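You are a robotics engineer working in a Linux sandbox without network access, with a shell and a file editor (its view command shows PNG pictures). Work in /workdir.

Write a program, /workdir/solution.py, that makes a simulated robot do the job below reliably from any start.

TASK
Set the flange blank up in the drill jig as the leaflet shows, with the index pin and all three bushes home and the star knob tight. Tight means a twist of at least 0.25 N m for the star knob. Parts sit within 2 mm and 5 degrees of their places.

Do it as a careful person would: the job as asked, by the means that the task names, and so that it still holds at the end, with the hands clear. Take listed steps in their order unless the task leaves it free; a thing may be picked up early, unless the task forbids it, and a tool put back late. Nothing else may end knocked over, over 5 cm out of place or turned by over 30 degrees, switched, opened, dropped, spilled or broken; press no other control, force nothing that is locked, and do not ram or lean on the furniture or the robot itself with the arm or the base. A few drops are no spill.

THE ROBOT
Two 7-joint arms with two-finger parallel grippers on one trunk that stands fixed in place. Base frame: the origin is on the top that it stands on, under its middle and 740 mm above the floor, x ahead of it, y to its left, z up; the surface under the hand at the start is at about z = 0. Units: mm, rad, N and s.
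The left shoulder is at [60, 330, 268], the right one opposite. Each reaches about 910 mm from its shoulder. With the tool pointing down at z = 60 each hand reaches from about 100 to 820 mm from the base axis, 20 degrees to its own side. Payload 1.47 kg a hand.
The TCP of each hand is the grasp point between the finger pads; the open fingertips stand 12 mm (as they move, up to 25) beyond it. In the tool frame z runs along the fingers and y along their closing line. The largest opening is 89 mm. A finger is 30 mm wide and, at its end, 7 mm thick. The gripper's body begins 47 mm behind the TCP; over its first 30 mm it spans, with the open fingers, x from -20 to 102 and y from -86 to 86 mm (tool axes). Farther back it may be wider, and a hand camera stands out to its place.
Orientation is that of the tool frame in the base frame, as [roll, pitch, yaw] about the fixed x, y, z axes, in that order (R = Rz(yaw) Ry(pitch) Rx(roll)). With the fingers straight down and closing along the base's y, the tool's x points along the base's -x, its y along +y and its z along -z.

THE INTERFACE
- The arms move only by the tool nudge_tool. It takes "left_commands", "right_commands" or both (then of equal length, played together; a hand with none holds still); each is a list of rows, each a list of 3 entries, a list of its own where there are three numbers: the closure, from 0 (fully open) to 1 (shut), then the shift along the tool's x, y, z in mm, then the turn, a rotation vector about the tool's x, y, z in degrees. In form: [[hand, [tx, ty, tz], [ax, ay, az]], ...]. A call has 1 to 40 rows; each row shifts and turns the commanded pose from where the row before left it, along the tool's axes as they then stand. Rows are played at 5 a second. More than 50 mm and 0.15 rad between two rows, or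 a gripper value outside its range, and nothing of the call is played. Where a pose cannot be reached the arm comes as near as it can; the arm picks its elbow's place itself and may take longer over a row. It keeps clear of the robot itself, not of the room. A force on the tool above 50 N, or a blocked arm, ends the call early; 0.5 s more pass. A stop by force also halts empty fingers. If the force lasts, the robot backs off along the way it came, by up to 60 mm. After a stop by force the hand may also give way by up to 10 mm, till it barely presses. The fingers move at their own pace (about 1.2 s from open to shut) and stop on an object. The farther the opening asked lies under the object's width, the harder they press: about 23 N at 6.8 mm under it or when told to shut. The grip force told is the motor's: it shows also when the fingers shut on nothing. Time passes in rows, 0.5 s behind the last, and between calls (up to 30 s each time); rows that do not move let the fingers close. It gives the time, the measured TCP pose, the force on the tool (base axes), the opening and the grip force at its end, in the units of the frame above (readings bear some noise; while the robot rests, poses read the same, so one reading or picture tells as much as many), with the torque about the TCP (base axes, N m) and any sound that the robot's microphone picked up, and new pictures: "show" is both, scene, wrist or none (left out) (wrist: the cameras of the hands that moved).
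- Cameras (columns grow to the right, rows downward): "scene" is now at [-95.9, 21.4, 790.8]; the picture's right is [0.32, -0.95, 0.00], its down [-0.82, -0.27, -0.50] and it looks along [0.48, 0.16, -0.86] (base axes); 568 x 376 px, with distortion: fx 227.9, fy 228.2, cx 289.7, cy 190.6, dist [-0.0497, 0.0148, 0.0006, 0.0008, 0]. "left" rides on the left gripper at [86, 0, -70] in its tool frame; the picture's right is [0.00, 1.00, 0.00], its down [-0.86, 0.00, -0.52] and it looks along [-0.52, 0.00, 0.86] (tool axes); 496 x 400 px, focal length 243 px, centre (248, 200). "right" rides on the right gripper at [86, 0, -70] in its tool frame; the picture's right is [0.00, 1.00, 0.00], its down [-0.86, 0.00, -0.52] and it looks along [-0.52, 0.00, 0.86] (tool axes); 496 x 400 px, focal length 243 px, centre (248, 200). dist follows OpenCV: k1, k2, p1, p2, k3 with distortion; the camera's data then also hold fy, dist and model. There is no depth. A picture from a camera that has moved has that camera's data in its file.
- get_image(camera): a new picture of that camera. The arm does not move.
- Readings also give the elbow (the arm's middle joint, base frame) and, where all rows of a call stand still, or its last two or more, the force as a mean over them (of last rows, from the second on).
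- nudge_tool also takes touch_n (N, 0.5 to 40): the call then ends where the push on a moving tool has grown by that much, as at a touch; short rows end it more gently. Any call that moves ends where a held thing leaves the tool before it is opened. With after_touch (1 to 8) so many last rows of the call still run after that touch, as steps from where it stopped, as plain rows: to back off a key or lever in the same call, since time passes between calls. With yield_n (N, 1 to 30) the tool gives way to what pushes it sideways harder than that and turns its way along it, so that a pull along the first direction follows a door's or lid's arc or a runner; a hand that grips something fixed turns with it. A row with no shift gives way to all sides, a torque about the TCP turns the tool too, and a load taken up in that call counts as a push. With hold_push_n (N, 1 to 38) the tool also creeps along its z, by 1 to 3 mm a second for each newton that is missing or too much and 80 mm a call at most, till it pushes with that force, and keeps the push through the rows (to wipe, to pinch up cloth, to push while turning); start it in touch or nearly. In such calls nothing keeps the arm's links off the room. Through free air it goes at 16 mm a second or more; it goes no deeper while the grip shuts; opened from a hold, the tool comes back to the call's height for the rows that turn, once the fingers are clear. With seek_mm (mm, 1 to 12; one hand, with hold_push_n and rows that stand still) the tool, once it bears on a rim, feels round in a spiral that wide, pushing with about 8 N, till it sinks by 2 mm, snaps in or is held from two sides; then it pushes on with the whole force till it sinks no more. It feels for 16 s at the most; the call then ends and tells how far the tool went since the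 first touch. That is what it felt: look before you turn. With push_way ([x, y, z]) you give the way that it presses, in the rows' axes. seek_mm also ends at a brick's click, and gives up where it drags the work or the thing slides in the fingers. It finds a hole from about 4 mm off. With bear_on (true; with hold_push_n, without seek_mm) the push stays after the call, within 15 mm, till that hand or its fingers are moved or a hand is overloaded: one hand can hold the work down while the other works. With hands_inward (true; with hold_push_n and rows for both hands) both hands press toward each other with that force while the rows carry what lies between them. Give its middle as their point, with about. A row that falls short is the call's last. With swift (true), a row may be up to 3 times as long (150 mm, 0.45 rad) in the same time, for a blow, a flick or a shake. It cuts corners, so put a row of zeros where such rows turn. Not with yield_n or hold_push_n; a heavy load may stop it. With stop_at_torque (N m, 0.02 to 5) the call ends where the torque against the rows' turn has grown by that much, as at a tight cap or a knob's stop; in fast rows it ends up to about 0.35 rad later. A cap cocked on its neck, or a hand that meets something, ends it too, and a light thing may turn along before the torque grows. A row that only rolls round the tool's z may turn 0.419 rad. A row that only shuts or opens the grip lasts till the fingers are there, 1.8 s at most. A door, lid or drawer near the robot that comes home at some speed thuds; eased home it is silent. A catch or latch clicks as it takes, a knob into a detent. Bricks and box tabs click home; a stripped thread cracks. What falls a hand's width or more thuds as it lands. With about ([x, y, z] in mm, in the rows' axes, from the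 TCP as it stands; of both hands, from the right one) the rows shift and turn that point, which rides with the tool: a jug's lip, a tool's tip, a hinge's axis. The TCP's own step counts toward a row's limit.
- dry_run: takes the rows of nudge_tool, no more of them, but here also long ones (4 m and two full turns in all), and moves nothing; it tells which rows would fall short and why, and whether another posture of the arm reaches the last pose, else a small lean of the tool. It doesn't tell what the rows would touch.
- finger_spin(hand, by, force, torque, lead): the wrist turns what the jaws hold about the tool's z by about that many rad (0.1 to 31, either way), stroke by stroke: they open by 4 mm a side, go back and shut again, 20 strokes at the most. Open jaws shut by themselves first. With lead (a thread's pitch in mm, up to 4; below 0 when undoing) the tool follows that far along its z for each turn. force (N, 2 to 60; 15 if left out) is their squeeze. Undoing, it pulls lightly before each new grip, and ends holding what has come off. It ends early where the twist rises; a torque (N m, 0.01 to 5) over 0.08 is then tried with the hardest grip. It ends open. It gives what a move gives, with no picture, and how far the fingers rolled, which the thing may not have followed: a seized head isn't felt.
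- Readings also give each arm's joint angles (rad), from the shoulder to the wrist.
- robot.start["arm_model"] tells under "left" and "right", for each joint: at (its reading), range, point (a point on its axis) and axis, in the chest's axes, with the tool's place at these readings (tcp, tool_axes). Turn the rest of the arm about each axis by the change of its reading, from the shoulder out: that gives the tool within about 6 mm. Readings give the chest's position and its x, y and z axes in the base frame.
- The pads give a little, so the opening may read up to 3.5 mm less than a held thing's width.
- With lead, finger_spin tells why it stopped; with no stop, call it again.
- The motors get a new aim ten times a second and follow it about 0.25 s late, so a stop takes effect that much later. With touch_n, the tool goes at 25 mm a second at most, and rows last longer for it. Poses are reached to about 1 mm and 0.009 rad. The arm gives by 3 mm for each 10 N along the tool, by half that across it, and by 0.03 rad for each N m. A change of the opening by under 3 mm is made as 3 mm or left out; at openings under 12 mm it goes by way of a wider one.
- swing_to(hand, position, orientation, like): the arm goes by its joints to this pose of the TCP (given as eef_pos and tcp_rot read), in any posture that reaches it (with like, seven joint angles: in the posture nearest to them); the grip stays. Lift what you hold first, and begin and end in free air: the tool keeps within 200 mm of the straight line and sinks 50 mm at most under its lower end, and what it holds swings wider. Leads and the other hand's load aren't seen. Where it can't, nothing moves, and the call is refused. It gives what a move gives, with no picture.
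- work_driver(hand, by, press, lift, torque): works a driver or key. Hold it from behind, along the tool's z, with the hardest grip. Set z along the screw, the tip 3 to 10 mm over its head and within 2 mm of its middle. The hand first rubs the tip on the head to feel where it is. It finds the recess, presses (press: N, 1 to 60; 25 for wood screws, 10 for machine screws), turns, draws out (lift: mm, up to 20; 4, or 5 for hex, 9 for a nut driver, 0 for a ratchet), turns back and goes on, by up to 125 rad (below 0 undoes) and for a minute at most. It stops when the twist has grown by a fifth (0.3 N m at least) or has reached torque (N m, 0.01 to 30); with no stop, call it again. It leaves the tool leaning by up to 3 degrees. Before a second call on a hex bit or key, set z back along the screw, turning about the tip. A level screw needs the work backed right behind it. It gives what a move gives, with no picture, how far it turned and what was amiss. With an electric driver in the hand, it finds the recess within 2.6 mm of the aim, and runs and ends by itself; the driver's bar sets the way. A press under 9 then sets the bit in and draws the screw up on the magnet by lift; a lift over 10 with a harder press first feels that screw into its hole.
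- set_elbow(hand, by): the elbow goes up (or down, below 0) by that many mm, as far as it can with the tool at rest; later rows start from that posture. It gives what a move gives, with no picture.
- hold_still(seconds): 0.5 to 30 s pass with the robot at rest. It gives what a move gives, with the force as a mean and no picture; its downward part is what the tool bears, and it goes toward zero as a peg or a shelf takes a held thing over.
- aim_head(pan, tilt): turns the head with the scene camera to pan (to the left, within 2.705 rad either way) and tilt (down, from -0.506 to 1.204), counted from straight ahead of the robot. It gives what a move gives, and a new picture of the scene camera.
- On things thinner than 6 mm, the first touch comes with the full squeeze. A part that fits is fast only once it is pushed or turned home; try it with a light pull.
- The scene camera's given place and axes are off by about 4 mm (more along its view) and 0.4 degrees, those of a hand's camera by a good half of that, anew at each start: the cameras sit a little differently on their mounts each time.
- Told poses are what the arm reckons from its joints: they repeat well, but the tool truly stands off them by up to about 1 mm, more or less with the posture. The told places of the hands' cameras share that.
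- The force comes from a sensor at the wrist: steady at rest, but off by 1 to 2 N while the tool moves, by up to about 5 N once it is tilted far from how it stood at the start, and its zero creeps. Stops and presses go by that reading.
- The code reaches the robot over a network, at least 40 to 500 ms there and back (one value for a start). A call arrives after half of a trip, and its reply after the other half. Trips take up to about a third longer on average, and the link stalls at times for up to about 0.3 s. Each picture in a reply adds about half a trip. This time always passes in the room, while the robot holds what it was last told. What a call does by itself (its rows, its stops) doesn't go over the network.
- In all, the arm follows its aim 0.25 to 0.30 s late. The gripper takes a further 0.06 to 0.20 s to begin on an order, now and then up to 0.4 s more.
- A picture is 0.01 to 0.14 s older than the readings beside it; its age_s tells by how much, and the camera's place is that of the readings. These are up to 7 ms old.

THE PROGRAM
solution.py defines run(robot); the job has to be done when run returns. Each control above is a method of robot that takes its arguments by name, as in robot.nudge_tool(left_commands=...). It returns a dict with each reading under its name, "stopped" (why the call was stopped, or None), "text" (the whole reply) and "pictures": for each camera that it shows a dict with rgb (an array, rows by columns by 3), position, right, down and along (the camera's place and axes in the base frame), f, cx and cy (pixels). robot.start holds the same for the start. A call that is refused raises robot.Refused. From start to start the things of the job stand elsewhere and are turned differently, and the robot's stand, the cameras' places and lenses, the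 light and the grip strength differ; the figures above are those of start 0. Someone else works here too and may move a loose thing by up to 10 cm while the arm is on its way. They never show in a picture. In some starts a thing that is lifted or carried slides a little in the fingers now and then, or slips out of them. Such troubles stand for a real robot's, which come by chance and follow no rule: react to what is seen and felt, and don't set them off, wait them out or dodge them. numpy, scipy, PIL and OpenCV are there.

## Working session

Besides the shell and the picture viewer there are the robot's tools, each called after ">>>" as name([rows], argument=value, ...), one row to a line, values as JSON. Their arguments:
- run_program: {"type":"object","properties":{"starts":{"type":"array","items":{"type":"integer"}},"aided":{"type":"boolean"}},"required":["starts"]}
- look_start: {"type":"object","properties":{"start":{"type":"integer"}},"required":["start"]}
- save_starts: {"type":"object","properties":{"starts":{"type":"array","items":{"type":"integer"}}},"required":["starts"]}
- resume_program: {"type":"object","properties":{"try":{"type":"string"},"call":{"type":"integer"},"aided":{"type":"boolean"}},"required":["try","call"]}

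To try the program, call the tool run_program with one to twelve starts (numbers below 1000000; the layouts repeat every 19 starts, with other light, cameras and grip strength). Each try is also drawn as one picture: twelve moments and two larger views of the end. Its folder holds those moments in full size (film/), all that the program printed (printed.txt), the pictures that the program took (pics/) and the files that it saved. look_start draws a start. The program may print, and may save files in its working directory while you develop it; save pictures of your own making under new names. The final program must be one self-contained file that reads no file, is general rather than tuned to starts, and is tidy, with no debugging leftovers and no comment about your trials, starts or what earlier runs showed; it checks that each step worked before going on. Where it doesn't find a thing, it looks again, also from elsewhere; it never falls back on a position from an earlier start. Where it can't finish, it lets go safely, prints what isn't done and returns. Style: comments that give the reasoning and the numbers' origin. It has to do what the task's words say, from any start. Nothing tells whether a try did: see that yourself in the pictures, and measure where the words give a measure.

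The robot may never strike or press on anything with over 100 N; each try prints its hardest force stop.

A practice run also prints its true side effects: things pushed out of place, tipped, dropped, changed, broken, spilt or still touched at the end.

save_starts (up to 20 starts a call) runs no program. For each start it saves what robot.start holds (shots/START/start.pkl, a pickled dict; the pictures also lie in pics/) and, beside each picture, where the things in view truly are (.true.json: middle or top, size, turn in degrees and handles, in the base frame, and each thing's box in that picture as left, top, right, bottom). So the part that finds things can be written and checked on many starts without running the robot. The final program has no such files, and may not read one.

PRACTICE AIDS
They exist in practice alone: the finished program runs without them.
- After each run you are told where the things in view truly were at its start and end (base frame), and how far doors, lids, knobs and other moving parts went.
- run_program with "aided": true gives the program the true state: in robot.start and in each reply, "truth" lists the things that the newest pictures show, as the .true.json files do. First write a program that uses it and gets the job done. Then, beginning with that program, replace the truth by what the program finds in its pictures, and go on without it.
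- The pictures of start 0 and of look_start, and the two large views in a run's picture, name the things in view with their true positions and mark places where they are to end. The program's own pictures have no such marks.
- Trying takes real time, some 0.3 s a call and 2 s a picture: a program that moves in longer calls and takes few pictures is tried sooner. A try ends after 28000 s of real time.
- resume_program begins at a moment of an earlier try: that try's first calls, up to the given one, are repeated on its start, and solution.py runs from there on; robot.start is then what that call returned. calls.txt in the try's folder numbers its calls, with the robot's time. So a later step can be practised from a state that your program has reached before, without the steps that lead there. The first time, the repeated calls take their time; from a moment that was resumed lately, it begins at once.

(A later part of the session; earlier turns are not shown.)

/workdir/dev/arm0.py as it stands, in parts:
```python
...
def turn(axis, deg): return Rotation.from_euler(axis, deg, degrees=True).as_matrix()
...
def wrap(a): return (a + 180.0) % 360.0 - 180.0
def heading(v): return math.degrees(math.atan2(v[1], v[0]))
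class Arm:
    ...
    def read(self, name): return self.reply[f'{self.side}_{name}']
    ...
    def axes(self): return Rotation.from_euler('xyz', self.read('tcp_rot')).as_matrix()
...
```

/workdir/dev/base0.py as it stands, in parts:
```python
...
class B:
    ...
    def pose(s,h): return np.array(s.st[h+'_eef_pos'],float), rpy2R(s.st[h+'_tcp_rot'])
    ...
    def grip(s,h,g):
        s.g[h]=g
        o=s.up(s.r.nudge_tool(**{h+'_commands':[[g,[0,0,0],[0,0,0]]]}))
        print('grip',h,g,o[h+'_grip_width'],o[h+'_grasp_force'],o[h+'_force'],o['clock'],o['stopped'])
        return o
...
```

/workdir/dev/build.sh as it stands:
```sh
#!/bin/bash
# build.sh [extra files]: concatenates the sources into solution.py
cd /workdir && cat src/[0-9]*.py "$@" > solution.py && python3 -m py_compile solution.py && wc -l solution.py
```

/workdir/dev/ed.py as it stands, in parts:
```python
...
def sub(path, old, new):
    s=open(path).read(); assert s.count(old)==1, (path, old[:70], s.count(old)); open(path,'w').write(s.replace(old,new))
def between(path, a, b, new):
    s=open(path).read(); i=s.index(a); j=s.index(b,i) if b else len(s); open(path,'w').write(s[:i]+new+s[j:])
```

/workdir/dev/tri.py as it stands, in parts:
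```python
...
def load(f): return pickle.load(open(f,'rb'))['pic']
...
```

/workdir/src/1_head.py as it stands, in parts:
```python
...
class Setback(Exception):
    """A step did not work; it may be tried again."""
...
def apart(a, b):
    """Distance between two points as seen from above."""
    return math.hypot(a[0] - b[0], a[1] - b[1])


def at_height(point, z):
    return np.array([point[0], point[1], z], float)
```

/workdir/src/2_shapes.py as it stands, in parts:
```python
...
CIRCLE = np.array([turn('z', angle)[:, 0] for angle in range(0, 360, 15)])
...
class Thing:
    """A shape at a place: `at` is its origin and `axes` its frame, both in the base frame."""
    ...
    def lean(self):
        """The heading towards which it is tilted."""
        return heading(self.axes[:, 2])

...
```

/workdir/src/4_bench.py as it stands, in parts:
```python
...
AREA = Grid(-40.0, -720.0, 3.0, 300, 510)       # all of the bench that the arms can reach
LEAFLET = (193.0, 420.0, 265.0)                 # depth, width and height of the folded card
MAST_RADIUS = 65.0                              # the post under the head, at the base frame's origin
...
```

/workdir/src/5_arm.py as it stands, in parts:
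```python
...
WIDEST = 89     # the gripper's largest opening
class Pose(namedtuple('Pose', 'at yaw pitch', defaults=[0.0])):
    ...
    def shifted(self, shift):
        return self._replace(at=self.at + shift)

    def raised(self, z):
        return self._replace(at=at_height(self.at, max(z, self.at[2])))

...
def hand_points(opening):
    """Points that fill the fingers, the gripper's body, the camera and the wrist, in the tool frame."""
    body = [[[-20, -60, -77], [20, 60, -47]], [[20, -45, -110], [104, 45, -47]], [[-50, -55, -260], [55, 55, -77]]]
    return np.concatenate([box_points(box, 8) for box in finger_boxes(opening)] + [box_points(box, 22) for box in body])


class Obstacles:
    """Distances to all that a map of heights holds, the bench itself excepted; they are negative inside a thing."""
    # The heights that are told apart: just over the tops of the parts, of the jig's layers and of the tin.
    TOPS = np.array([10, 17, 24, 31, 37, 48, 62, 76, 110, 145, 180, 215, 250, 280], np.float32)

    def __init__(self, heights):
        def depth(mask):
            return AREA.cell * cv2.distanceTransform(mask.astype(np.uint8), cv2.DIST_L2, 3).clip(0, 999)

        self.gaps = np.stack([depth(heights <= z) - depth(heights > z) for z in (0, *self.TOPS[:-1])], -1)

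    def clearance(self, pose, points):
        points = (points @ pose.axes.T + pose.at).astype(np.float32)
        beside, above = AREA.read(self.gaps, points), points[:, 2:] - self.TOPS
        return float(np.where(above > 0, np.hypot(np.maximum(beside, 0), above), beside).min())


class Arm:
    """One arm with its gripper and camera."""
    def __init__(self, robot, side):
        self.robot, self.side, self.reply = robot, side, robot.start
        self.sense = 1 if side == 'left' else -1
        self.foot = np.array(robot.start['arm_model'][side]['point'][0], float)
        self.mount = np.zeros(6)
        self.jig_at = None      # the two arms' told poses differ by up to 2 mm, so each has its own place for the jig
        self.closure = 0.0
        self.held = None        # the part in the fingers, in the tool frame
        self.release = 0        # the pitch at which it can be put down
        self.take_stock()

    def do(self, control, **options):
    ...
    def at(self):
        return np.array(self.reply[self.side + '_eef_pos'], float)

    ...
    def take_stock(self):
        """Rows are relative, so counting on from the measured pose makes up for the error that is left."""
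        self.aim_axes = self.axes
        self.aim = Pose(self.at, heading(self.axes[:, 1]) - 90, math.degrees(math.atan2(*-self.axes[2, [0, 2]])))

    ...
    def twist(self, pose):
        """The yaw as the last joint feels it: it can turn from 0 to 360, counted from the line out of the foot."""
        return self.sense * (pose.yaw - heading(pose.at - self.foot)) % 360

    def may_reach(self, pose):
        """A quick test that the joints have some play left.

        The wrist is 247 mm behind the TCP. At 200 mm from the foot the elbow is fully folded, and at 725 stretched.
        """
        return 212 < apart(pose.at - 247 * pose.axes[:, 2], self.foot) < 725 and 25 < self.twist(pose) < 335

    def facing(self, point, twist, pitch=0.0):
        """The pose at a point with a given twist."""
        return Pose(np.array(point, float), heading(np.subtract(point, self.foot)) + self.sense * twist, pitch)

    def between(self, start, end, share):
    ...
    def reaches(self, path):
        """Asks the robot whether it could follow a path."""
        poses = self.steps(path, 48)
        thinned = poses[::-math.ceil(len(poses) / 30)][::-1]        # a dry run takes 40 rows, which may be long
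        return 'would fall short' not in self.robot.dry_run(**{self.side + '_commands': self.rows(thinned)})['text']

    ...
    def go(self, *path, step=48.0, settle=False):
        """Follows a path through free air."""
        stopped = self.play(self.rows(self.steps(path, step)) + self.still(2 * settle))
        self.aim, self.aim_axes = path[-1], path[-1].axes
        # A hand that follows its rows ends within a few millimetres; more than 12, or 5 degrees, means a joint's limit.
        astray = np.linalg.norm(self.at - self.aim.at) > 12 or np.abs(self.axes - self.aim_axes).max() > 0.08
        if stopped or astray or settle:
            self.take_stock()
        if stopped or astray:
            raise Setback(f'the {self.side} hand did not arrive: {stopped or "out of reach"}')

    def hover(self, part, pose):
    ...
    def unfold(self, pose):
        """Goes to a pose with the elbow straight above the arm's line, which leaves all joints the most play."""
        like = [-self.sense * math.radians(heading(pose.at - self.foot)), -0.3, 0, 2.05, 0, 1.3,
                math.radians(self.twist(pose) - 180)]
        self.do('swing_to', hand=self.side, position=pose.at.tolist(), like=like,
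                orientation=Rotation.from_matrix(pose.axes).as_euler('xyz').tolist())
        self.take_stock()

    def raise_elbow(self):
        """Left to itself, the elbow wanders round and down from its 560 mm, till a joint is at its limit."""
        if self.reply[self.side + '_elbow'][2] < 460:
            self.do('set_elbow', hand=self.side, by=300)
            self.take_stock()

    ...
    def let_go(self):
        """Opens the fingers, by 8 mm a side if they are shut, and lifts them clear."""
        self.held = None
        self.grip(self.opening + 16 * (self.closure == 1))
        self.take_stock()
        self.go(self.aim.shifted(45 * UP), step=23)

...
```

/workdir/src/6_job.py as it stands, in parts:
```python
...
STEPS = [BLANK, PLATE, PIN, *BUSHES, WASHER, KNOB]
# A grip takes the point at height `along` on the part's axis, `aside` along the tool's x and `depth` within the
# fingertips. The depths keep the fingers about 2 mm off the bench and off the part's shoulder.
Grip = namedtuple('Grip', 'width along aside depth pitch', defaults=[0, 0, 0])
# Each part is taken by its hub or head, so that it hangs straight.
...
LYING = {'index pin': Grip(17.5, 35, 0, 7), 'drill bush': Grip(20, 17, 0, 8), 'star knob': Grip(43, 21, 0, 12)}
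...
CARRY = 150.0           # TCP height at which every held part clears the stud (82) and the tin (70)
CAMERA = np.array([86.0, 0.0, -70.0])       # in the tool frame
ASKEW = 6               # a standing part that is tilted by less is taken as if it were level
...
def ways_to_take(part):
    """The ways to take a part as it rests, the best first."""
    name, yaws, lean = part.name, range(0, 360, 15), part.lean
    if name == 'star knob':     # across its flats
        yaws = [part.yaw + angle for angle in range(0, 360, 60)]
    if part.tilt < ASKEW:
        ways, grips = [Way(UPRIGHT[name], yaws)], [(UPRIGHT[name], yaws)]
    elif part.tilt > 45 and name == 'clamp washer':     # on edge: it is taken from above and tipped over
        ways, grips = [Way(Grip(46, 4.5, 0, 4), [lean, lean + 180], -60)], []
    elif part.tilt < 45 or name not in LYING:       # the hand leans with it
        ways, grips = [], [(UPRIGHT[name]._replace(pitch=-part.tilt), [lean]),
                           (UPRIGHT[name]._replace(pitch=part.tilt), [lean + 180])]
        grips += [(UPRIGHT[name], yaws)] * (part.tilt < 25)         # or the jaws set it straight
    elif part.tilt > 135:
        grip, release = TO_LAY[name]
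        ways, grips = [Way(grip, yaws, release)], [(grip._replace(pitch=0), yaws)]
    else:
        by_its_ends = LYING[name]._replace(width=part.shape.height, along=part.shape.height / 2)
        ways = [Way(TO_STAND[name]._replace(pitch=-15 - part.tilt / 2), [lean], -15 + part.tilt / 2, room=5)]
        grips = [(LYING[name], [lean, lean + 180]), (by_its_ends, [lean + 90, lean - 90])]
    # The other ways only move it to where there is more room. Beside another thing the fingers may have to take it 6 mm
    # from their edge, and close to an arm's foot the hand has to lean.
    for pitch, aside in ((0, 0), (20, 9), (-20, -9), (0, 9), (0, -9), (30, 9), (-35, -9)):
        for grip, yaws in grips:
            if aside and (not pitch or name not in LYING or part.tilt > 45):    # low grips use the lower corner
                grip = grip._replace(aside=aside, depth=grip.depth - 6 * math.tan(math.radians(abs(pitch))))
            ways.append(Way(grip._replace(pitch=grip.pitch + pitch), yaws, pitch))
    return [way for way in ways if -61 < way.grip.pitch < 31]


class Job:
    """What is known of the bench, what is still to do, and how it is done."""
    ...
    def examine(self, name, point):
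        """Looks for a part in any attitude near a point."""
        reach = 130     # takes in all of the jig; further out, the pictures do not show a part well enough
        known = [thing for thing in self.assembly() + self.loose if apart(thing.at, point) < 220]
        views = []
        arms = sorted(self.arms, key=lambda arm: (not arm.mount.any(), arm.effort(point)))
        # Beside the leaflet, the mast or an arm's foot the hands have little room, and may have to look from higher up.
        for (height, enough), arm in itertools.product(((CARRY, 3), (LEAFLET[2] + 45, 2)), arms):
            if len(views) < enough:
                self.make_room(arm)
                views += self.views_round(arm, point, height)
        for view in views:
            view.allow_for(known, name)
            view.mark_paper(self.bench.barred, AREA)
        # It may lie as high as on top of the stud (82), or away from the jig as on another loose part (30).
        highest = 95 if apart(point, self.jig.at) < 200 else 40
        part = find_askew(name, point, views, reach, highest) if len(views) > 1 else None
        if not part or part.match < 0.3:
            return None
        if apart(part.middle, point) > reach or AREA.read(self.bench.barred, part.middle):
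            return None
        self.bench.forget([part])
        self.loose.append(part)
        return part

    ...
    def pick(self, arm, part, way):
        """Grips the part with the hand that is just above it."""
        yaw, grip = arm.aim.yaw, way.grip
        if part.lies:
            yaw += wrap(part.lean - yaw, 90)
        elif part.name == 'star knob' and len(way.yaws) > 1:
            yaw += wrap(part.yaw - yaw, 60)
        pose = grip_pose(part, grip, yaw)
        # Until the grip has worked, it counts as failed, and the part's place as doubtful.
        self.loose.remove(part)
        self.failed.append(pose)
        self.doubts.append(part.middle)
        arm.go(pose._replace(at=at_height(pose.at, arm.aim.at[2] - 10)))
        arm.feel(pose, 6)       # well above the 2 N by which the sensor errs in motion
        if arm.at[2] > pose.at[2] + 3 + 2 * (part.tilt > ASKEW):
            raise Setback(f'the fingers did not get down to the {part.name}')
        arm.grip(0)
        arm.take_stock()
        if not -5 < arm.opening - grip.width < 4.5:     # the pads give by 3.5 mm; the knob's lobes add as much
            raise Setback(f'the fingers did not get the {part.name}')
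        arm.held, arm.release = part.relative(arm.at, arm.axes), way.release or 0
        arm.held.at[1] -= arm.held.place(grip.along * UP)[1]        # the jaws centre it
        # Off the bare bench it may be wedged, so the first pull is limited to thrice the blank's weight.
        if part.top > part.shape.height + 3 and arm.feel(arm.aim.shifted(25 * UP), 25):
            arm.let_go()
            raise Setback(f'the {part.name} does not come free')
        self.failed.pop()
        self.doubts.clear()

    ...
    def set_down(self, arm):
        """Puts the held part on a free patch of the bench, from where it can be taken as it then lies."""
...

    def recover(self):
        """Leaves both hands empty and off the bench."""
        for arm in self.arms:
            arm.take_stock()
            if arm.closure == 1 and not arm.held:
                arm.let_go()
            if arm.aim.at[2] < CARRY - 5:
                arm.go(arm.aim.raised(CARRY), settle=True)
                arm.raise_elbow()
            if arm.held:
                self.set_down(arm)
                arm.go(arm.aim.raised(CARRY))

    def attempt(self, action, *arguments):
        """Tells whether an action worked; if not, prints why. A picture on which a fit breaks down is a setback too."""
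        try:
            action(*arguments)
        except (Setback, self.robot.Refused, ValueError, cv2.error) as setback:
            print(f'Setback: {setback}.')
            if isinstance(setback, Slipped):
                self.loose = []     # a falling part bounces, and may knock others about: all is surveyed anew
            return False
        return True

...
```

```bash
cd /workdir; cat dev/debug.py dev/probe303.py dev/probe_stuck.py dev/t_cover.py dev/ed.py dev/lg.sh
```

```text
# ======================================= development only =======================================
import pickle, sys, time, traceback
LOG = open('log.txt', 'w'); DEPTH = [0]; LAST = {'clock': 0, 'truth': None}
def f1(a, n=1): return '[' + ' '.join(f'{x:.{n}f}' for x in np.ravel(a)) + ']'
def short(o):
    if isinstance(o, Thing):
        return f"<{o.name.split()[-1]} {f1(o.at)} y{(o.yaw if not 45 < o.tilt < 135 else heading(o.axes[:, 2])):.1f} t{o.tilt:.1f} m{o.match:.2f}>"
    if isinstance(o, Pose): return f'P({f1(o.at)} y{wrap(o.yaw):.0f} p{o.pitch:.0f})'
    if isinstance(o, Arm): return o.side[0].upper()
    if isinstance(o, Step): return o.name.split()[-1]
    if isinstance(o, View): return f'v{o.number}'
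    if isinstance(o, Way): return f'W(w{o.grip.width} p{o.grip.pitch:.0f} r{o.release and round(o.release)})'
    if isinstance(o, (Job, range, Grip)): return ''
    if isinstance(o, (list, tuple)): return '(' + ' '.join(short(x) for x in o[:8]) + ')'
    if isinstance(o, np.ndarray): return f1(o) if o.size < 7 else '#'
    if isinstance(o, float): return f'{o:.2f}'
    return str(o)
def log(*a): LOG.write(f"{LAST['clock']:6.1f} " + ' ' * DEPTH[0] + ' '.join(map(str, a)) + '\n'); LOG.flush()
def traced(owner, name, after=None, quiet=False):
    fn = getattr(owner, name)
    def wrapper(*a, **k):
        if not quiet: log('>', name, *[short(x) for x in a])
        DEPTH[0] += 1; t = time.process_time()
        try: r = fn(*a, **k)
        except (ValueError, cv2.error) as e:
            if not getattr(e, 'told', 0): log('!! CRASH', traceback.format_exc()); e.told = 1
            raise
        except Setback as e:
            if not getattr(e, 'told', 0): log('!!', name, e); e.told = 1
            raise
        finally: DEPTH[0] -= 1
        dt = time.process_time() - t
        if r is not None or after: log('=', name, short(r) if r is not None else '', after(*a) if after else '', f'cpu{dt:.1f}' if dt > 0.7 else '')
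        return r
    setattr(owner, name, wrapper)
_do = Arm.do
def do(self, control, **o):
    try: r = _do(self, control, **o)
    except Slipped:
        LAST['clock'] = self.reply['clock']; log('. SLIP', short(self), f1(self.at), f'w{self.opening}', self.reply['stopped']); raise
    rep = self.reply; LAST['clock'] = rep['clock']
    if 'show' not in o:
        opts = {k: v for k, v in o.items() if k in ('touch_n', 'hold_push_n', 'seek_mm', 'by', 'torque', 'yield_n')}
        extra = [f'{k}={v}' for k, v in rep.items() if 'since the first' in k or 'rolled' in k or 'sound' in k or 'heard' in k or 'micro' in k]
        log('.', short(self), control[:5], len(o.get(self.side + '_commands', [])), opts or '', f1(self.at), f'a{f1(Rotation.from_matrix(self.axes).as_euler("xyz", degrees=True) % 360 - [180, 0, 180] - [0, 360 * (self.axes[2, 0] > 0), 0])}' if 'hold_push_n' in o else '', f'w{self.opening}', 'F' + f1(rep[self.side + '_force']),
            'J' + f1(rep[self.side + '_joint angles']), *extra, '| STOP ' + r[:230] if r else '')
    return r
Arm.do = do
_look = Arm.look; COUNT = [0]
def look(self):
    v = _look(self); COUNT[0] += 1; v.number = COUNT[0]; rep = self.reply; LAST['truth'] = rep.get('truth')
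    pickle.dump({'pic': rep['pictures'][self.side], 'hand': self.side, 'mount': self.mount.copy(), 'held': self.held and (self.held.name, self.held.at, self.held.axes),
                 'st': {k: x for k, x in rep.items() if k not in ('pictures', 'truth')}, 'truth': rep.get('truth')}, open(f'v{v.number:03d}.pkl', 'wb'))
    log('. look', short(v), short(self), short(self.aim))
    return v
Arm.look = look
def truth_near(name, at):
    c = [t for t in LAST['truth'] or [] if t['name'] == name]
    if not c: return ''
    t = min(c, key=lambda t: apart(t['centre'], at)); return f"TRUE {f1(t['centre'], 0)} y{t['yaw']} t{t['tilt']}"
_fit = fit_edges
def fit_edges(thing, views, *a, **k):
    r = _fit(thing, views, *a, **k)
    if sys._getframe(1).f_code.co_name in ('locate_jig',): log('  fit', short(views), short(r), 'moved', f1((r.at - thing.at) @ (views[0].tool_axes if len(views) == 1 else np.eye(3))))
    if len(a) > 2 and len(a[0]) == 2 and a[0][0] is UP:
        key = (views[0].number, thing.name, tuple(np.round(thing.at[:2], 3)))
        if BEST[1] != key or r.match > BEST[0].match: BEST[:] = r, key
    return r
BEST = [None, None]
for _n in ('fetch', 'insert', 'set_down', 'tighten', 'pick', 'start_thread'): traced(Job, _n)
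traced(Job, 'plan', quiet=True)
traced(Job, 'survey', lambda j: short([j.jig]) + ' '.join(short(p) for p in j.loose))
traced(Job, 'calibrate', lambda j, a: f1(a.mount, 2) + short(j.jig))
traced(Job, 'sight', lambda j, p, *a: truth_near(p.name, p.at), quiet=True)
traced(Arm, 'check_grip', lambda a, v: short(a.held) + f' tcp {f1(a.at)} ' + truth_near(a.held.name, a.at), quiet=True)
traced(Job, 'vote', lambda j, v, s, *h: short(BEST[0]) + 'off' + f1(BEST[0].at - j.seat(s).at) + truth_near(s.name, j.seat(s).at), quiet=True); traced(Job, 'check', quiet=True)
_fa = find_askew
def find_askew(name, point, views, reach, highest):
    r = _fa(name, point, views, reach, highest); log('askew', short(views), short(r), 'mid', f1(r.middle), f'lean{r.lean:.0f} floor{r.floor:.0f}', truth_near(name, r.middle))
    pickle.dump((name, point, [v.number for v in views], [(t.name, t.at, t.axes) for t in JOB[0].assembly() + JOB[0].loose if apart(t.at, point) < 220]), open(f'x{views[0].number:03d}.pkl', 'wb')); return r
JOB = [None]; _init = Job.__init__
def init(self, robot): _init(self, robot); JOB[0] = self
Job.__init__ = init; traced(Job, 'examine')
traced(Job, 'fit', quiet=True); traced(Job, 'advance', quiet=True)
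_run = run
def run(robot):
    try: _run(robot)
    except Exception: log(traceback.format_exc()); raise
    log('END'); print('clock', LAST['clock'])

_init2 = Job.__init__
def init2(self, robot):
    _init2(self, robot); self.todo = STEPS[5:]; self.jig = Thing('jig', [340, 100, 0], turn('z', -90))
Job.__init__ = init2
SETBACKS = 3

def run(robot):
    rep = robot.hold_still(seconds=0.5)
    arm = Arm.__new__(Arm); arm.robot, arm.side, arm.reply = robot, 'left', rep
    arm.sense = 1; arm.foot = np.array([60, 330, 0.]); arm.mount = np.zeros(6)
    arm.closure, arm.held = 1 - rep['left_grip_width'] / 89, None; arm.take_stock()
    def show(tag): print(tag, arm.aim.at, round(arm.aim.yaw), round(arm.aim.pitch), 'twist', round(arm.twist(arm.aim)), 'roll', np.round(arm.axes[2, 1], 2), arm.reply['left_joint angles'], arm.reply['left_elbow'], arm.reply['left_force'])
    show('start'); print('right', rep['right_eef_pos'], rep['right_elbow'], rep['right_joint angles'])
    for name, d in (('up', [0, 0, 60]), ('fwd', [50, 0, 0]), ('left', [0, 50, 0]), ('back', [-50, 0, 0]), ('right', [0, -50, 0]), ('upfwd', [40, 30, 40])):
        print(name, robot.dry_run(left_commands=arm.rows(arm.steps([arm.aim.shifted(np.array(d, float))], 20)))['text'][:420])
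    print('level', robot.dry_run(left_commands=arm.rows(arm.steps([arm.aim._replace(pitch=0)], 20)))['text'][:420])
    r = arm.play(arm.rows(arm.steps([arm.aim.raised(150)], 48))); print(arm.reply['text'][:700]); arm.take_stock(); show('after up')
    arm.do('set_elbow', hand='left', by=300); print(arm.reply['text'][:300]); arm.take_stock(); show('after elbow')
    try:
        arm.unfold(arm.aim.raised(200)._replace(pitch=0)); print(arm.reply['text'][:300]); show('after swing')
    except robot.Refused as e: print('refused', e)
exec(open('/workdir/dev/t_sd.py').read().split('\ndef one(')[0])
from collections import defaultdict
KINDS=[('drill bush',82),('index pin',86),('star knob',58),('star knob',90),('drill bush',180),('drill bush',0),('star knob',180),('clamp washer',0),('flange blank',0),('jig plate',0)]
def one(run):
    job=make(run); rng=np.random.default_rng(int(run[-3:])); res=[]; parts=list(job.loose); b=job.bench
    job.make_room=lambda a:None
    def can(arm,pose):
        try: job.route(arm,pose); return True
        except Setback: return False
    job.can_reach=can
    for a in job.arms: a.aim=a.parking
    for name,tilt in KINDS:
        k=[s.name for s in STEPS].index(name); job.todo=STEPS[k:]
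        others=[p for p in parts if p.name!=name and p.name in [s.name for s in job.todo]]
        job.loose=others; ob=job.obstacles()
        jigmap=Obstacles(np.max([*map(footprint,job.assembly())],axis=0)); leaf=Obstacles(b.leaflet); wood=Obstacles(b.wood*22.); rest_=Obstacles(np.max([0*b.leaflet,*map(footprint,others)],axis=0))
        n=defaultdict(int)
        for _ in range(30000):
            spot=np.array([rng.uniform(90,600),rng.uniform(-400,520),0])
            if AREA.read(ob.gaps,spot)[0]>75 or AREA.read(ob.gaps,spot)[0]<2: continue
            p=rest(name,spot,0,rng.uniform(0,360),tilt); pts=p.outline()
            g=lambda m:AREA.read(m.gaps,pts)[:,0].min()
            if not -3.1<=g(ob)<=3.1: continue
            kind=next((k for k,m in (('leaf',leaf),('jig',jigmap),('wood',wood),('part',rest_)) if g(m)<=3.1),'robot')
            if kind in('jig','part') and g(ob)<0: continue
            if n[kind]>=3: continue
            n[kind]+=1; job.loose=others+[p]; t=time.process_time(); pl=job.plan(p)
            res.append((f'{name.split()[-1]}{tilt}',kind,pl is not None,time.process_time()-t,run,np.round(spot[:2]),round(p.lean)))
            if sum(n.values())>=15: break
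    return res
if __name__=='__main__':
    runs=[f'040_start{n}' for n in range(236,236+int(sys.argv[1]))]
    R=sum(Pool(2).map(one,runs,1),[]); pickle.dump(R,open('/tmp/cover.pkl','wb'))
    for k in dict.fromkeys(r[0] for r in R):
        print(f'{k:10s}',' '.join(f"{w} {sum(r[2] for r in R if r[:2]==(k,w)):2d}/{sum(1 for r in R if r[:2]==(k,w)):2d}" for w in('leaf','jig','wood','part','robot')),f'cpu max {max(r[3] for r in R if r[0]==k):.1f}')
A='/workdir/src/5_arm.py'; J='/workdir/src/6_job.py'; B='/workdir/src/4_bench.py'; V='/workdir/src/3_vision.py'; S='/workdir/src/2_shapes.py'; H='/workdir/src/1_head.py'; D='/workdir/dev/debug.py'
def sub(path, old, new):
    s=open(path).read(); assert s.count(old)==1, (path, old[:70], s.count(old)); open(path,'w').write(s.replace(old,new))
def between(path, a, b, new):
    s=open(path).read(); i=s.index(a); j=s.index(b,i) if b else len(s); open(path,'w').write(s[:i]+new+s[j:])
#!/bin/bash
# lg.sh run from to [pattern] [anti-pattern]: log lines between two clock times
awk -v a=$2 -v b=$3 '$1>=a && $1<=b' /workdir/runs/$1/log.txt | sed -E 's/ J\[[^]]*\]//; s/the [a-z]* tool went since the first touch//; s/nudge //; s/hold_push_n/push/; s/seek_mm/seek/; s/ +/ /g; s/^ //; s/ m0.00//g; s/ y0.0 t0.0//g; s/ t0.0//g; s/(; the commanded|\(the readings).*//; s/stopped in //'"; s/'//g" | grep -E "${4:-.}" | grep -Ev "${5:-^$}" | cut -c1-${W:-170} | head -${N:-30}
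```

```bash
cd /workdir; cp -r src dev/src_bak7; cat > /tmp/e1.py <<'EOF'
exec(open('/workdir/dev/ed.py').read())
# --- 302
sub(A, """        self.foot = np.array(robot.start['arm_model'][side]['point'][0], float)
""", """        self.feet = {each: np.array(robot.start['arm_model'][each]['point'][0], float) for each in ('left', 'right')}
        self.foot = self.feet[side]
""")
sub(A, """        self.release = 0        # the pitch at which it can be put down
""", """        self.release = 0        # the pitch at which it can be put down
        self.shortfalls = 0     # the paths that it could not follow since it was last unfolded
""")
between(A, '''        The wrist is 247 mm behind the TCP.''', '''    def facing(''', '''        The wrist is 247 mm behind the TCP. At 200 mm from the foot the elbow is fully folded, and at 725 stretched;
        and as near to the other arm's foot, the wrist gets hemmed in between that arm and the mast.
        """
        wrist = pose.at - 247 * pose.axes[:, 2]
        return (all(apart(wrist, foot) > 212 for foot in self.feet.values()) and apart(wrist, self.foot) < 725
                and 25 < self.twist(pose) < 335)

''')
sub(A, """        if stopped or astray:
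            raise Setback(f'the {self.side} hand did not arrive""", """        if stopped or astray:
            self.shortfalls += not stopped
            raise Setback(f'the {self.side} hand did not arrive""")
sub(A, """                math.radians(self.twist(pose) - 180)]
""", """                math.radians(self.twist(pose) - 180)]
        self.shortfalls = 0
""")
between(J, '''    def recover(self):''', '''    def attempt(''', '''    def lift(self, arm, height):
        """Takes a hand up to a height: straight, or slantwise where the robot's own body is in the way."""
        if arm.aim.at[2] < height - 5:
            straight_up = arm.aim.raised(height)
            slants = [straight_up.shifted(50 * direction) for direction in CIRCLE[::3]] if self.walls else []
            slants.sort(key=lambda pose: -self.walls.clearance(pose, hand_points(WIDEST)))
            arm.go(next((pose for pose in [straight_up, *slants] if arm.reaches([pose])), straight_up), settle=True)
            arm.raise_elbow()

    def recover(self):
        """Leaves both hands empty and off the bench."""
        for arm in self.arms:
            arm.take_stock()
            if arm.closure == 1 and not arm.held:
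                arm.let_go()
            if arm.shortfalls > 2:      # it is cramped, and is swung to the middle of its reach, well above the bench
                self.attempt(self.lift, arm, OVER_ALL)
                spot = arm.foot + turn('z', heading(arm.at - arm.foot)) @ [400, 0, 0]
                arm.unfold(arm.facing(at_height(spot, OVER_ALL), np.clip(arm.twist(arm.aim), 60, 300)))
            self.lift(arm, CARRY)
            if arm.held:
                self.set_down(arm)
                self.lift(arm, CARRY)

''')
sub(J, """CAMERA = np.array""", """OVER_ALL = LEAFLET[2] + 45      # and that at which the fingertips clear the leaflet too
CAMERA = np.array""")
sub(J, "(LEAFLET[2] + 45, 2)", "(OVER_ALL, 2)")
# --- 303
sub(J, """# fingertips. The depths keep the fingers about 2 mm off the bench and off the part's shoulder.
Grip = namedtuple('Grip', 'width along aside depth pitch', defaults=[0, 0, 0])""",
"""# fingertips. The depths keep the fingers about 2 mm off the bench and off the part's shoulder. In a grip that is not
# `square` the jaws meet the part aslant and turn it as they shut, so that it may end far narrower than `width`.
Grip = namedtuple('Grip', 'width along aside depth pitch square', defaults=[0, 0, 0, True])""")
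sub(J, """        grips = [(LYING[name], [lean, lean + 180]), (by_its_ends, [lean + 90, lean - 90])]
""", """        aslant = by_its_ends._replace(width=round(2 * part.size), square=False)     # where a wall dictates the yaw
        grips = [(LYING[name], [lean, lean + 180]), (by_its_ends, [lean + 90, lean - 90]), (aslant, range(0, 360, 15))]
""")
sub(J, """        if part.lies:
            yaw += wrap(part.lean - yaw, 90)
        elif part.name == 'star knob' and len(way.yaws) > 1:
""", """        if part.lies:
            yaw += wrap(part.lean - yaw, 90) * grip.square
        elif part.name == 'star knob' and len(way.yaws) > 1:
""")
sub(J, """        if not -5 < arm.opening - grip.width < 4.5:     # the pads give by 3.5 mm; the knob's lobes add as much
""", """        # The pads give by 3.5 mm, and the knob's lobes add as much. The thinnest place is the pin's 10 mm shank.
        if not (grip.width if grip.square else 10) - 5 < arm.opening < grip.width + 4.5:
""")
EOF
python3 /tmp/e1.py && dev/build.sh dev/debug.py && awk 'length>120' src/*.py; cat dev/t_sd.py | head -30; time python3 dev/t_cover.py 8
```

```text
1714 solution.py
exec(open('/workdir/dev/t_sv.py').read().split("def one(")[0])
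class FakeRobot:
    def __init__(s, st): s.start=st
ST=pickle.load(open(sorted(glob.glob('/workdir/shots/*/start.pkl'))[0],'rb'))
def make(run):
    _,ns=surveys('/workdir/runs/'+run)[0]; vs=[lv(run,n) for n in ns]
    job=Job(FakeRobot(ST)); job.bench=b=Bench(vs,[a.foot for a in job.arms]); job.walls=Obstacles(b.walls); job.jig=b.search('jig')[0]
    wanted=[s.name for s in STEPS]
    for name in dict.fromkeys(wanted): job.loose+=[p for p in b.search(name,job.assembly()+job.loose) if p.match>.15][:wanted.count(name)]
    b.forget(job.assembly()+job.loose); return job
def one(run):
    job=make(run); out=[run[-3:]]; parts=list(job.loose)
    for i,name in enumerate(['flange blank','jig plate']):
        job.loose=parts[i+1:]; job.todo=STEPS[i:]
        for arm in job.arms:
            p=Thing(name,job.jig.at+36*UP,job.jig.axes); pose=grip_pose(p,UPRIGHT[name],arm.facing(p.at,90).yaw)
            arm.held=p.relative(pose.at,pose.axes); arm.release=0; arm.aim=pose
            arm.reply={arm.side+'_eef_pos':pose.at,arm.side+'_grip_width':UPRIGHT[name].width}
            got=[]
            job.can_reach=lambda a,q:(got.append(q.at),False)[1]
            t=time.process_time()
            try: job.set_down(arm)
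            except Setback: pass
            ob=job.obstacles(); n=len({(round(g[0]/15),round(g[1]/15)) for g in got})
            out.append(f"{name.split()[-1]}{arm.side[0]} {n:3d}"+(f" room{AREA.read(ob.gaps,got[0])[0]:4.0f} d{apart(got[0],pose.at):4.0f}" if got else '               ')+f' {time.process_time()-t:.0f}s')
    return ' | '.join(out)
if __name__=='__main__':
    runs=[f'031_start{n}' for n in range(200,212)]+[f'032_start{n}' for n in range(212,219)]
    print(*Pool(2).map(one,runs),sep='\n')
bush82     leaf 15/24 jig 24/24 wood 24/24 part 24/24 robot  7/24 cpu max 0.6
pin86      leaf 22/24 jig 24/24 wood 24/24 part 24/24 robot 19/24 cpu max 0.6
knob58     leaf 22/24 jig 24/24 wood 24/24 part  0/ 0 robot 20/24 cpu max 0.5
knob90     leaf 22/24 jig 24/24 wood 24/24 part  0/ 0 robot 17/24 cpu max 0.4
bush180    leaf 23/24 jig 24/24 wood 24/24 part 24/24 robot  7/24 cpu max 0.5
bush0      leaf 22/24 jig 24/24 wood 24/24 part 23/24 robot 19/24 cpu max 0.6
knob180    leaf 22/24 jig 24/24 wood 24/24 part  0/ 0 robot 16/24 cpu max 0.1
washer0    leaf 24/24 jig 24/24 wood 24/24 part 24/24 robot 21/24 cpu max 0.2
blank0     leaf 24/24 jig 24/24 wood 24/24 part 24/24 robot 24/24 cpu max 0.2
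plate0     leaf 24/24 jig 24/24 wood 24/24 part 24/24 robot 24/24 cpu max 0.1
real	2m9.262s
user	4m7.777s
sys	0m1.053s
```

```bash
cd /workdir; cat > /tmp/e2.py <<'EOF'
exec(open('/workdir/dev/ed.py').read())
sub(A, """        self.feet = {each: np.array(robot.start['arm_model'][each]['point'][0], float) for each in ('left', 'right')}
        self.foot = self.feet[side]
""", """        self.foot = np.array(robot.start['arm_model'][side]['point'][0], float)
""")
between(A, '''        The wrist is 247 mm behind the TCP.''', '''    def facing(''', '''        The wrist is 247 mm behind the TCP. At 200 mm from the foot the elbow is fully folded, and at 725 stretched.
        An arm that has to bend round the mast may get there, but is then hemmed in.
        """
        line = np.linspace(self.foot, pose.at - 247 * pose.axes[:, 2], 20)[:, :2]
        past_mast = np.linalg.norm(line, axis=1).min() > MAST_RADIUS + 15
        return past_mast and 212 < apart(line[-1], self.foot) < 725 and 25 < self.twist(pose) < 335

''')
sub(A, "62, 76, 110, 145, 180, 215, 250, 280]", "62, 76, 93, 110, 145, 180, 215, 250, 280]")
sub(J, """    # from their edge, and close to an arm's foot the hand has to lean.
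    for pitch, aside in ((0, 0), (20, 9), (-20, -9), (0, 9), (0, -9), (30, 9), (-35, -9)):
        for grip, yaws in grips:
            if aside and (not pitch or name not in LYING or part.tilt > 45):    # low grips use the lower corner
                grip = grip._replace(aside=aside, depth=grip.depth - 6 * math.tan(math.radians(abs(pitch))))
""", """    # from their edge, and close to a wall or an arm's foot the hand has to lean.
    for pitch, aside in ((0, 0), (20, 9), (-20, -9), (0, 9), (0, -9), (30, 9), (-35, -9), (10, -9)):
        for grip, yaws in grips:
            if aside and (not pitch or name not in LYING or part.tilt > 45):    # low down, the lower corner sets a limit
                dip = (15 - aside * np.sign(pitch)) * math.tan(math.radians(abs(pitch)))
                grip = grip._replace(aside=aside, depth=grip.depth - dip)
""")
EOF
python3 /tmp/e2.py && dev/build.sh dev/debug.py && awk 'length>120' src/*.py; time python3 dev/t_cover.py 8; python3 - <<'EOF'
import pickle
R=pickle.load(open('/tmp/cover.pkl','rb'))
for r in R:
    if not r[2] and r[0] in('bush82','bush180','pin86'): print(r[0],r[1],r[4][-3:],r[5],r[6])
EOF
```

```text
1714 solution.py
            if aside and (not pitch or name not in LYING or part.tilt > 45):    # low down, the lower corner sets a limit
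bush82     leaf 19/24 jig 24/24 wood 24/24 part 24/24 robot 19/24 cpu max 0.7
pin86      leaf 23/24 jig 24/24 wood 24/24 part 24/24 robot 23/24 cpu max 0.5
knob58     leaf 22/24 jig 24/24 wood 24/24 part  0/ 0 robot 23/24 cpu max 0.6
knob90     leaf 22/24 jig 24/24 wood 24/24 part  0/ 0 robot 23/24 cpu max 0.7
bush180    leaf 23/24 jig 24/24 wood 24/24 part 24/24 robot 24/24 cpu max 0.5
bush0      leaf 22/24 jig 24/24 wood 24/24 part 23/24 robot 24/24 cpu max 0.6
knob180    leaf 22/24 jig 24/24 wood 24/24 part  0/ 0 robot 24/24 cpu max 0.1
washer0    leaf 24/24 jig 24/24 wood 24/24 part 24/24 robot 21/24 cpu max 0.4
blank0     leaf 24/24 jig 24/24 wood 24/24 part 24/24 robot 24/24 cpu max 0.2
plate0     leaf 24/24 jig 24/24 wood 24/24 part 24/24 robot 24/24 cpu max 0.1
bush82 leaf 236 [596. 433.] -145
bush82 leaf 236 [556. -26.] 132
bush82 robot 236 [ 597. -362.] 73
pin86 leaf 236 [570. 431.] 16
pin86 robot 236 [ 93. 405.] -56
bush82 leaf 237 [542. 362.] -151
bush82 robot 237 [ 101. -397.] 146
bush82 robot 238 [107. 388.] 0
bush82 leaf 238 [ 577. -183.] -65
bush180 leaf 238 [538. 267.] -155
bush82 leaf 239 [510. 391.] 104
bush82 robot 243 [  97. -395.] -180
bush82 robot 243 [ 102. -396.] -48
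real	2m18.248s
user	4m26.618s
sys	0m1.172s
```

```bash
cd /workdir; python3 - <<'EOF'
exec(open('/workdir/dev/ed.py').read())
sub(J, "# low down, the lower corner sets a limit", "# low grips mind the lower corner")
EOF
sed -i 's/SETBACKS = 3/SETBACKS = 8/' dev/probe303.py; dev/build.sh dev/debug.py dev/probe303.py; awk 'length>120' src/*.py
```

```text
1720 solution.py
```

>>> resume_program(try="041_start303", call=554)

```text
start 303: the program ran to its end; ended at 1450 s after 142 calls; force stops 0; side effects: none; picture: runs/045_start303/film.png
truly, at the start (base frame, mm): flange blank middle [211.0, 195.0, 15.0], turned 148.0 degrees; jig plate middle [364.0, 441.0, 13.0], turned 97.0 degrees; drill bush middle [518.0, -151.0, 12.0], turned 26.0 degrees; drill bush middle [321.0, -36.0, 12.0], turned 168.0 degrees; drill bush middle [478.0, 10.0, 12.0], turned -134.0 degrees; index pin middle [210.0, -5.0, 22.0], turned -1.0 degrees; clamp washer middle [440.0, 153.0, 5.0], turned 118.0 degrees; star knob middle [200.0, -258.0, 14.0], turned -47.0 degrees; bush block middle [410.0, -170.0, 11.0], turned -90.0 degrees; flange jig leaflet middle [628.0, 103.0, 133.0], turned -92.0 degrees
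truly, at the end (base frame, mm): jig plate middle [340.0, 84.0, 49.0], turned -90.0 degrees; drill bush middle [307.0, 81.0, 48.0], turned -16.0 degrees; drill bush middle [374.0, 81.0, 48.0], turned -130.0 degrees; drill bush middle [340.0, 139.0, 48.0], turned 122.0 degrees; index pin middle [340.0, 26.0, 44.0], turned 16.0 degrees; clamp washer middle [340.0, 100.0, 66.0], turned 99.0 degrees; star knob middle [340.0, 100.0, 85.0], turned 18.0 degrees
The jig is set up and the star knob is tight.
clock 1450.3
```

```bash
cd /workdir; ls runs | tail -3; W=200 N=60 dev/lg.sh 045_start303 0 9999 '> |= |!!' 'vote|check|fit ' 
```

```text
043_start302
044_start303
045_start303
1086.7 > fetch drill bush
1086.7 > survey 
1111.6 = survey (<jig [340.0 100.0 0.0] y-90.0>)<bush [502.1 -80.3 8.4] y-32.0 t82.0 m0.71> <washer [440.8 150.8 0.0] m0.65> <knob [201.3 -260.2 0.0] y10.0 m0.86> cpu2.2
1111.6 = plan (R W(w30 p10 r10) P([499.3 -86.3 29.0] y0 p10) 52) 
1111.6 > calibrate R
1124.7 = calibrate [1.86 1.20 -2.47 0.19 0.30 -0.15]<jig [341.3 101.1 0.0] y-90.0> 
1124.7 = plan (R W(w30 p10 r10) P([499.3 -86.3 29.0] y0 p10) 52) 
1131.3 = sight <bush [501.0 -76.8 8.4] y-28.0 t82.0 m0.61> 
1133.4 = sight <bush [500.7 -76.8 8.4] y-24.0 t82.0 m0.54> 
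1133.4 > pick R <bush [500.7 -76.8 8.4] y-24.0 t82.0 m0.54> W(w30 p10 r10)
1138.1 > set_down R
1144.9 = plan (R W(w20 p-56 r26) P([529.5 -212.5 28.5] y-53 p-56) 42) 
1149.5 = sight <bush [513.8 -191.2 8.4] y-32.0 t82.0 m0.70> 
1151.6 = sight <bush [513.4 -191.9 8.4] y-28.0 t82.0 m0.74> 
1151.6 > pick R <bush [513.4 -191.9 8.4] y-28.0 t82.0 m0.74> W(w20 p-56 r26)
1156.6 > set_down R
1169.2 = plan (R W(w20 p0 rNone) P([600.5 -201.9 38.0] y105 p0) 42) 
1172.0 = sight <bush [600.7 -200.0 0.0] m0.62> 
1174.1 = sight <bush [600.7 -199.2 0.0] m1.00> 
1174.1 > pick R <bush [600.7 -199.2 0.0] m1.00> W(w20 p0 rNone)
1178.0 = fetch R cpu4.8
1178.0 > insert R bush
1198.4 > fetch clamp washer
1203.7 = plan (L W(w46 p0 rNone) P([440.8 150.8 24.9] y-180 p0) 68) 
1203.7 > calibrate L
1220.2 = calibrate [0.23 0.51 1.58 0.26 -0.13 -0.16]<jig [339.7 99.1 0.0] y-90.0> 
1220.2 = plan (L W(w46 p0 rNone) P([440.8 150.8 24.9] y-180 p0) 68) 
1222.8 = sight <washer [439.2 151.6 0.0] m0.71> 
1225.2 = sight <washer [439.3 151.5 0.0] m0.95> 
1225.2 > pick L <washer [439.3 151.5 0.0] m0.95> W(w46 p0 rNone)
1229.6 = fetch L cpu0.9
1229.6 > insert L washer
1241.7 > fetch star knob
1245.7 = plan (R W(w39.5 p20 r20) P([204.1 -252.5 35.5] y-110 p20) 61.50) 
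1252.4 = sight <knob [201.3 -256.0 0.0] y10.0 m0.86> 
1254.6 = sight <knob [201.0 -256.9 0.0] y13.5 m0.59> 
1254.6 > pick R <knob [201.0 -256.9 0.0] y13.5 m0.59> W(w39.5 p20 r20)
1259.0 > set_down R
1265.4 = plan (R W(w39.5 p0 rNone) P([280.0 -160.0 36.9] y-97 p0) 61.50) 
1267.4 = sight <knob [280.8 -160.0 0.0] y20.0 m0.87> 
1269.6 = sight <knob [280.8 -160.2 0.0] y23.0 m0.62> 
1269.6 > pick R <knob [280.8 -160.2 0.0] y23.0 m0.62> W(w39.5 p0 rNone)
1273.8 = fetch R cpu1.3
1273.8 > insert R knob
1281.6 > start_thread R
1292.8 > tighten 
```

View /workdir/runs/045_start303/film.png

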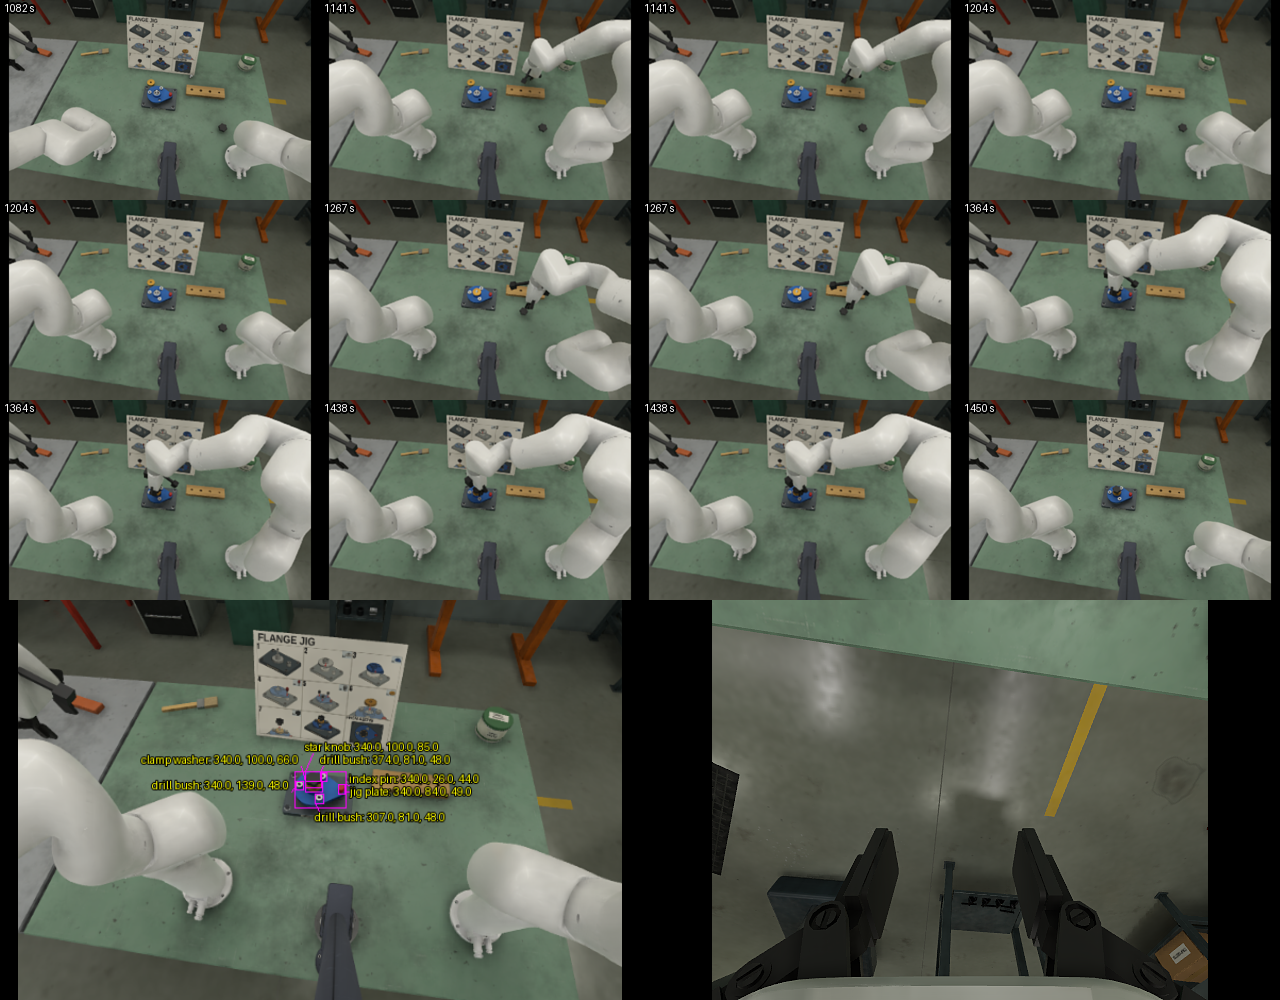

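```bash
cd /workdir; cat > dev/probe302.py <<'EOF'

_init2 = Job.__init__
def init2(self, robot):
    _init2(self, robot); self.todo = STEPS[5:]; self.jig = Thing('jig', [390, 200, 0], turn('z', -90))
    if SLANTS: self.walls = Obstacles(np.zeros((AREA.rows, AREA.columns), np.float32))
    for arm in self.arms: arm.closure = 1 - arm.opening / WIDEST
Job.__init__ = init2
SLANTS = True
_unfold = Arm.unfold; SKIP = [2]
def unfold(self, pose):
    SKIP[0] -= 1
    if SKIP[0] < 0: _unfold(self, pose)
Arm.unfold = unfold
SETBACKS = 8
EOF
dev/build.sh dev/debug.py dev/probe302.py; grep -n "" runs/041_start302/calls.txt | sed -n 262,268p | cut -c1-160
```

```text
1728 solution.py
262:262 475.1 s nudge_tool
263:263 475.9 s nudge_tool
264:264 477.3 s nudge_tool
265:265 478.2 s nudge_tool
266:266 480.4 s nudge_tool
267:267 481.4 s nudge_tool
268:268 482.3 s nudge_tool
```

>>> resume_program(try="041_start302", call=266)

```text
start 302: the program ran to its end; ended at 883 s after 586 calls; force stops 0; side effects: none; picture: runs/046_start302/film.png
truly, at the start (base frame, mm): flange blank middle [542.0, 573.0, 15.0], turned 64.0 degrees; jig plate middle [353.0, 391.0, 13.0], turned 100.0 degrees; drill bush middle [517.0, 150.0, 12.0], turned -91.0 degrees; drill bush middle [284.0, -116.0, 12.0], turned -174.0 degrees; drill bush middle [560.0, -267.0, 12.0], turned -53.0 degrees; index pin middle [348.0, 30.0, 22.0], turned -42.0 degrees; clamp washer middle [218.0, 32.0, 5.0], turned 18.0 degrees; star knob middle [564.0, -164.0, 14.0], turned -92.0 degrees; flange jig leaflet middle [653.0, 253.0, 133.0], turned -82.0 degrees; bush block middle [460.0, -70.0, 11.0], turned -90.0 degrees
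truly, at the end (base frame, mm): flange blank middle [390.0, 200.0, 41.0], turned 19.0 degrees; jig plate middle [390.0, 184.0, 49.0], turned -90.0 degrees; drill bush middle [424.0, 181.0, 48.0], turned -92.0 degrees; drill bush middle [357.0, 181.0, 48.0], turned -11.0 degrees; drill bush middle [390.0, 239.0, 48.0], turned 113.0 degrees; index pin middle [390.0, 126.0, 44.0], turned 174.0 degrees; clamp washer middle [391.0, 200.0, 66.0], turned 3.0 degrees; star knob middle [390.0, 200.0, 85.0], turned -102.0 degrees
Setback: there is no room to put the drill bush down.
The jig is set up and the star knob is tight.
clock 882.8
```

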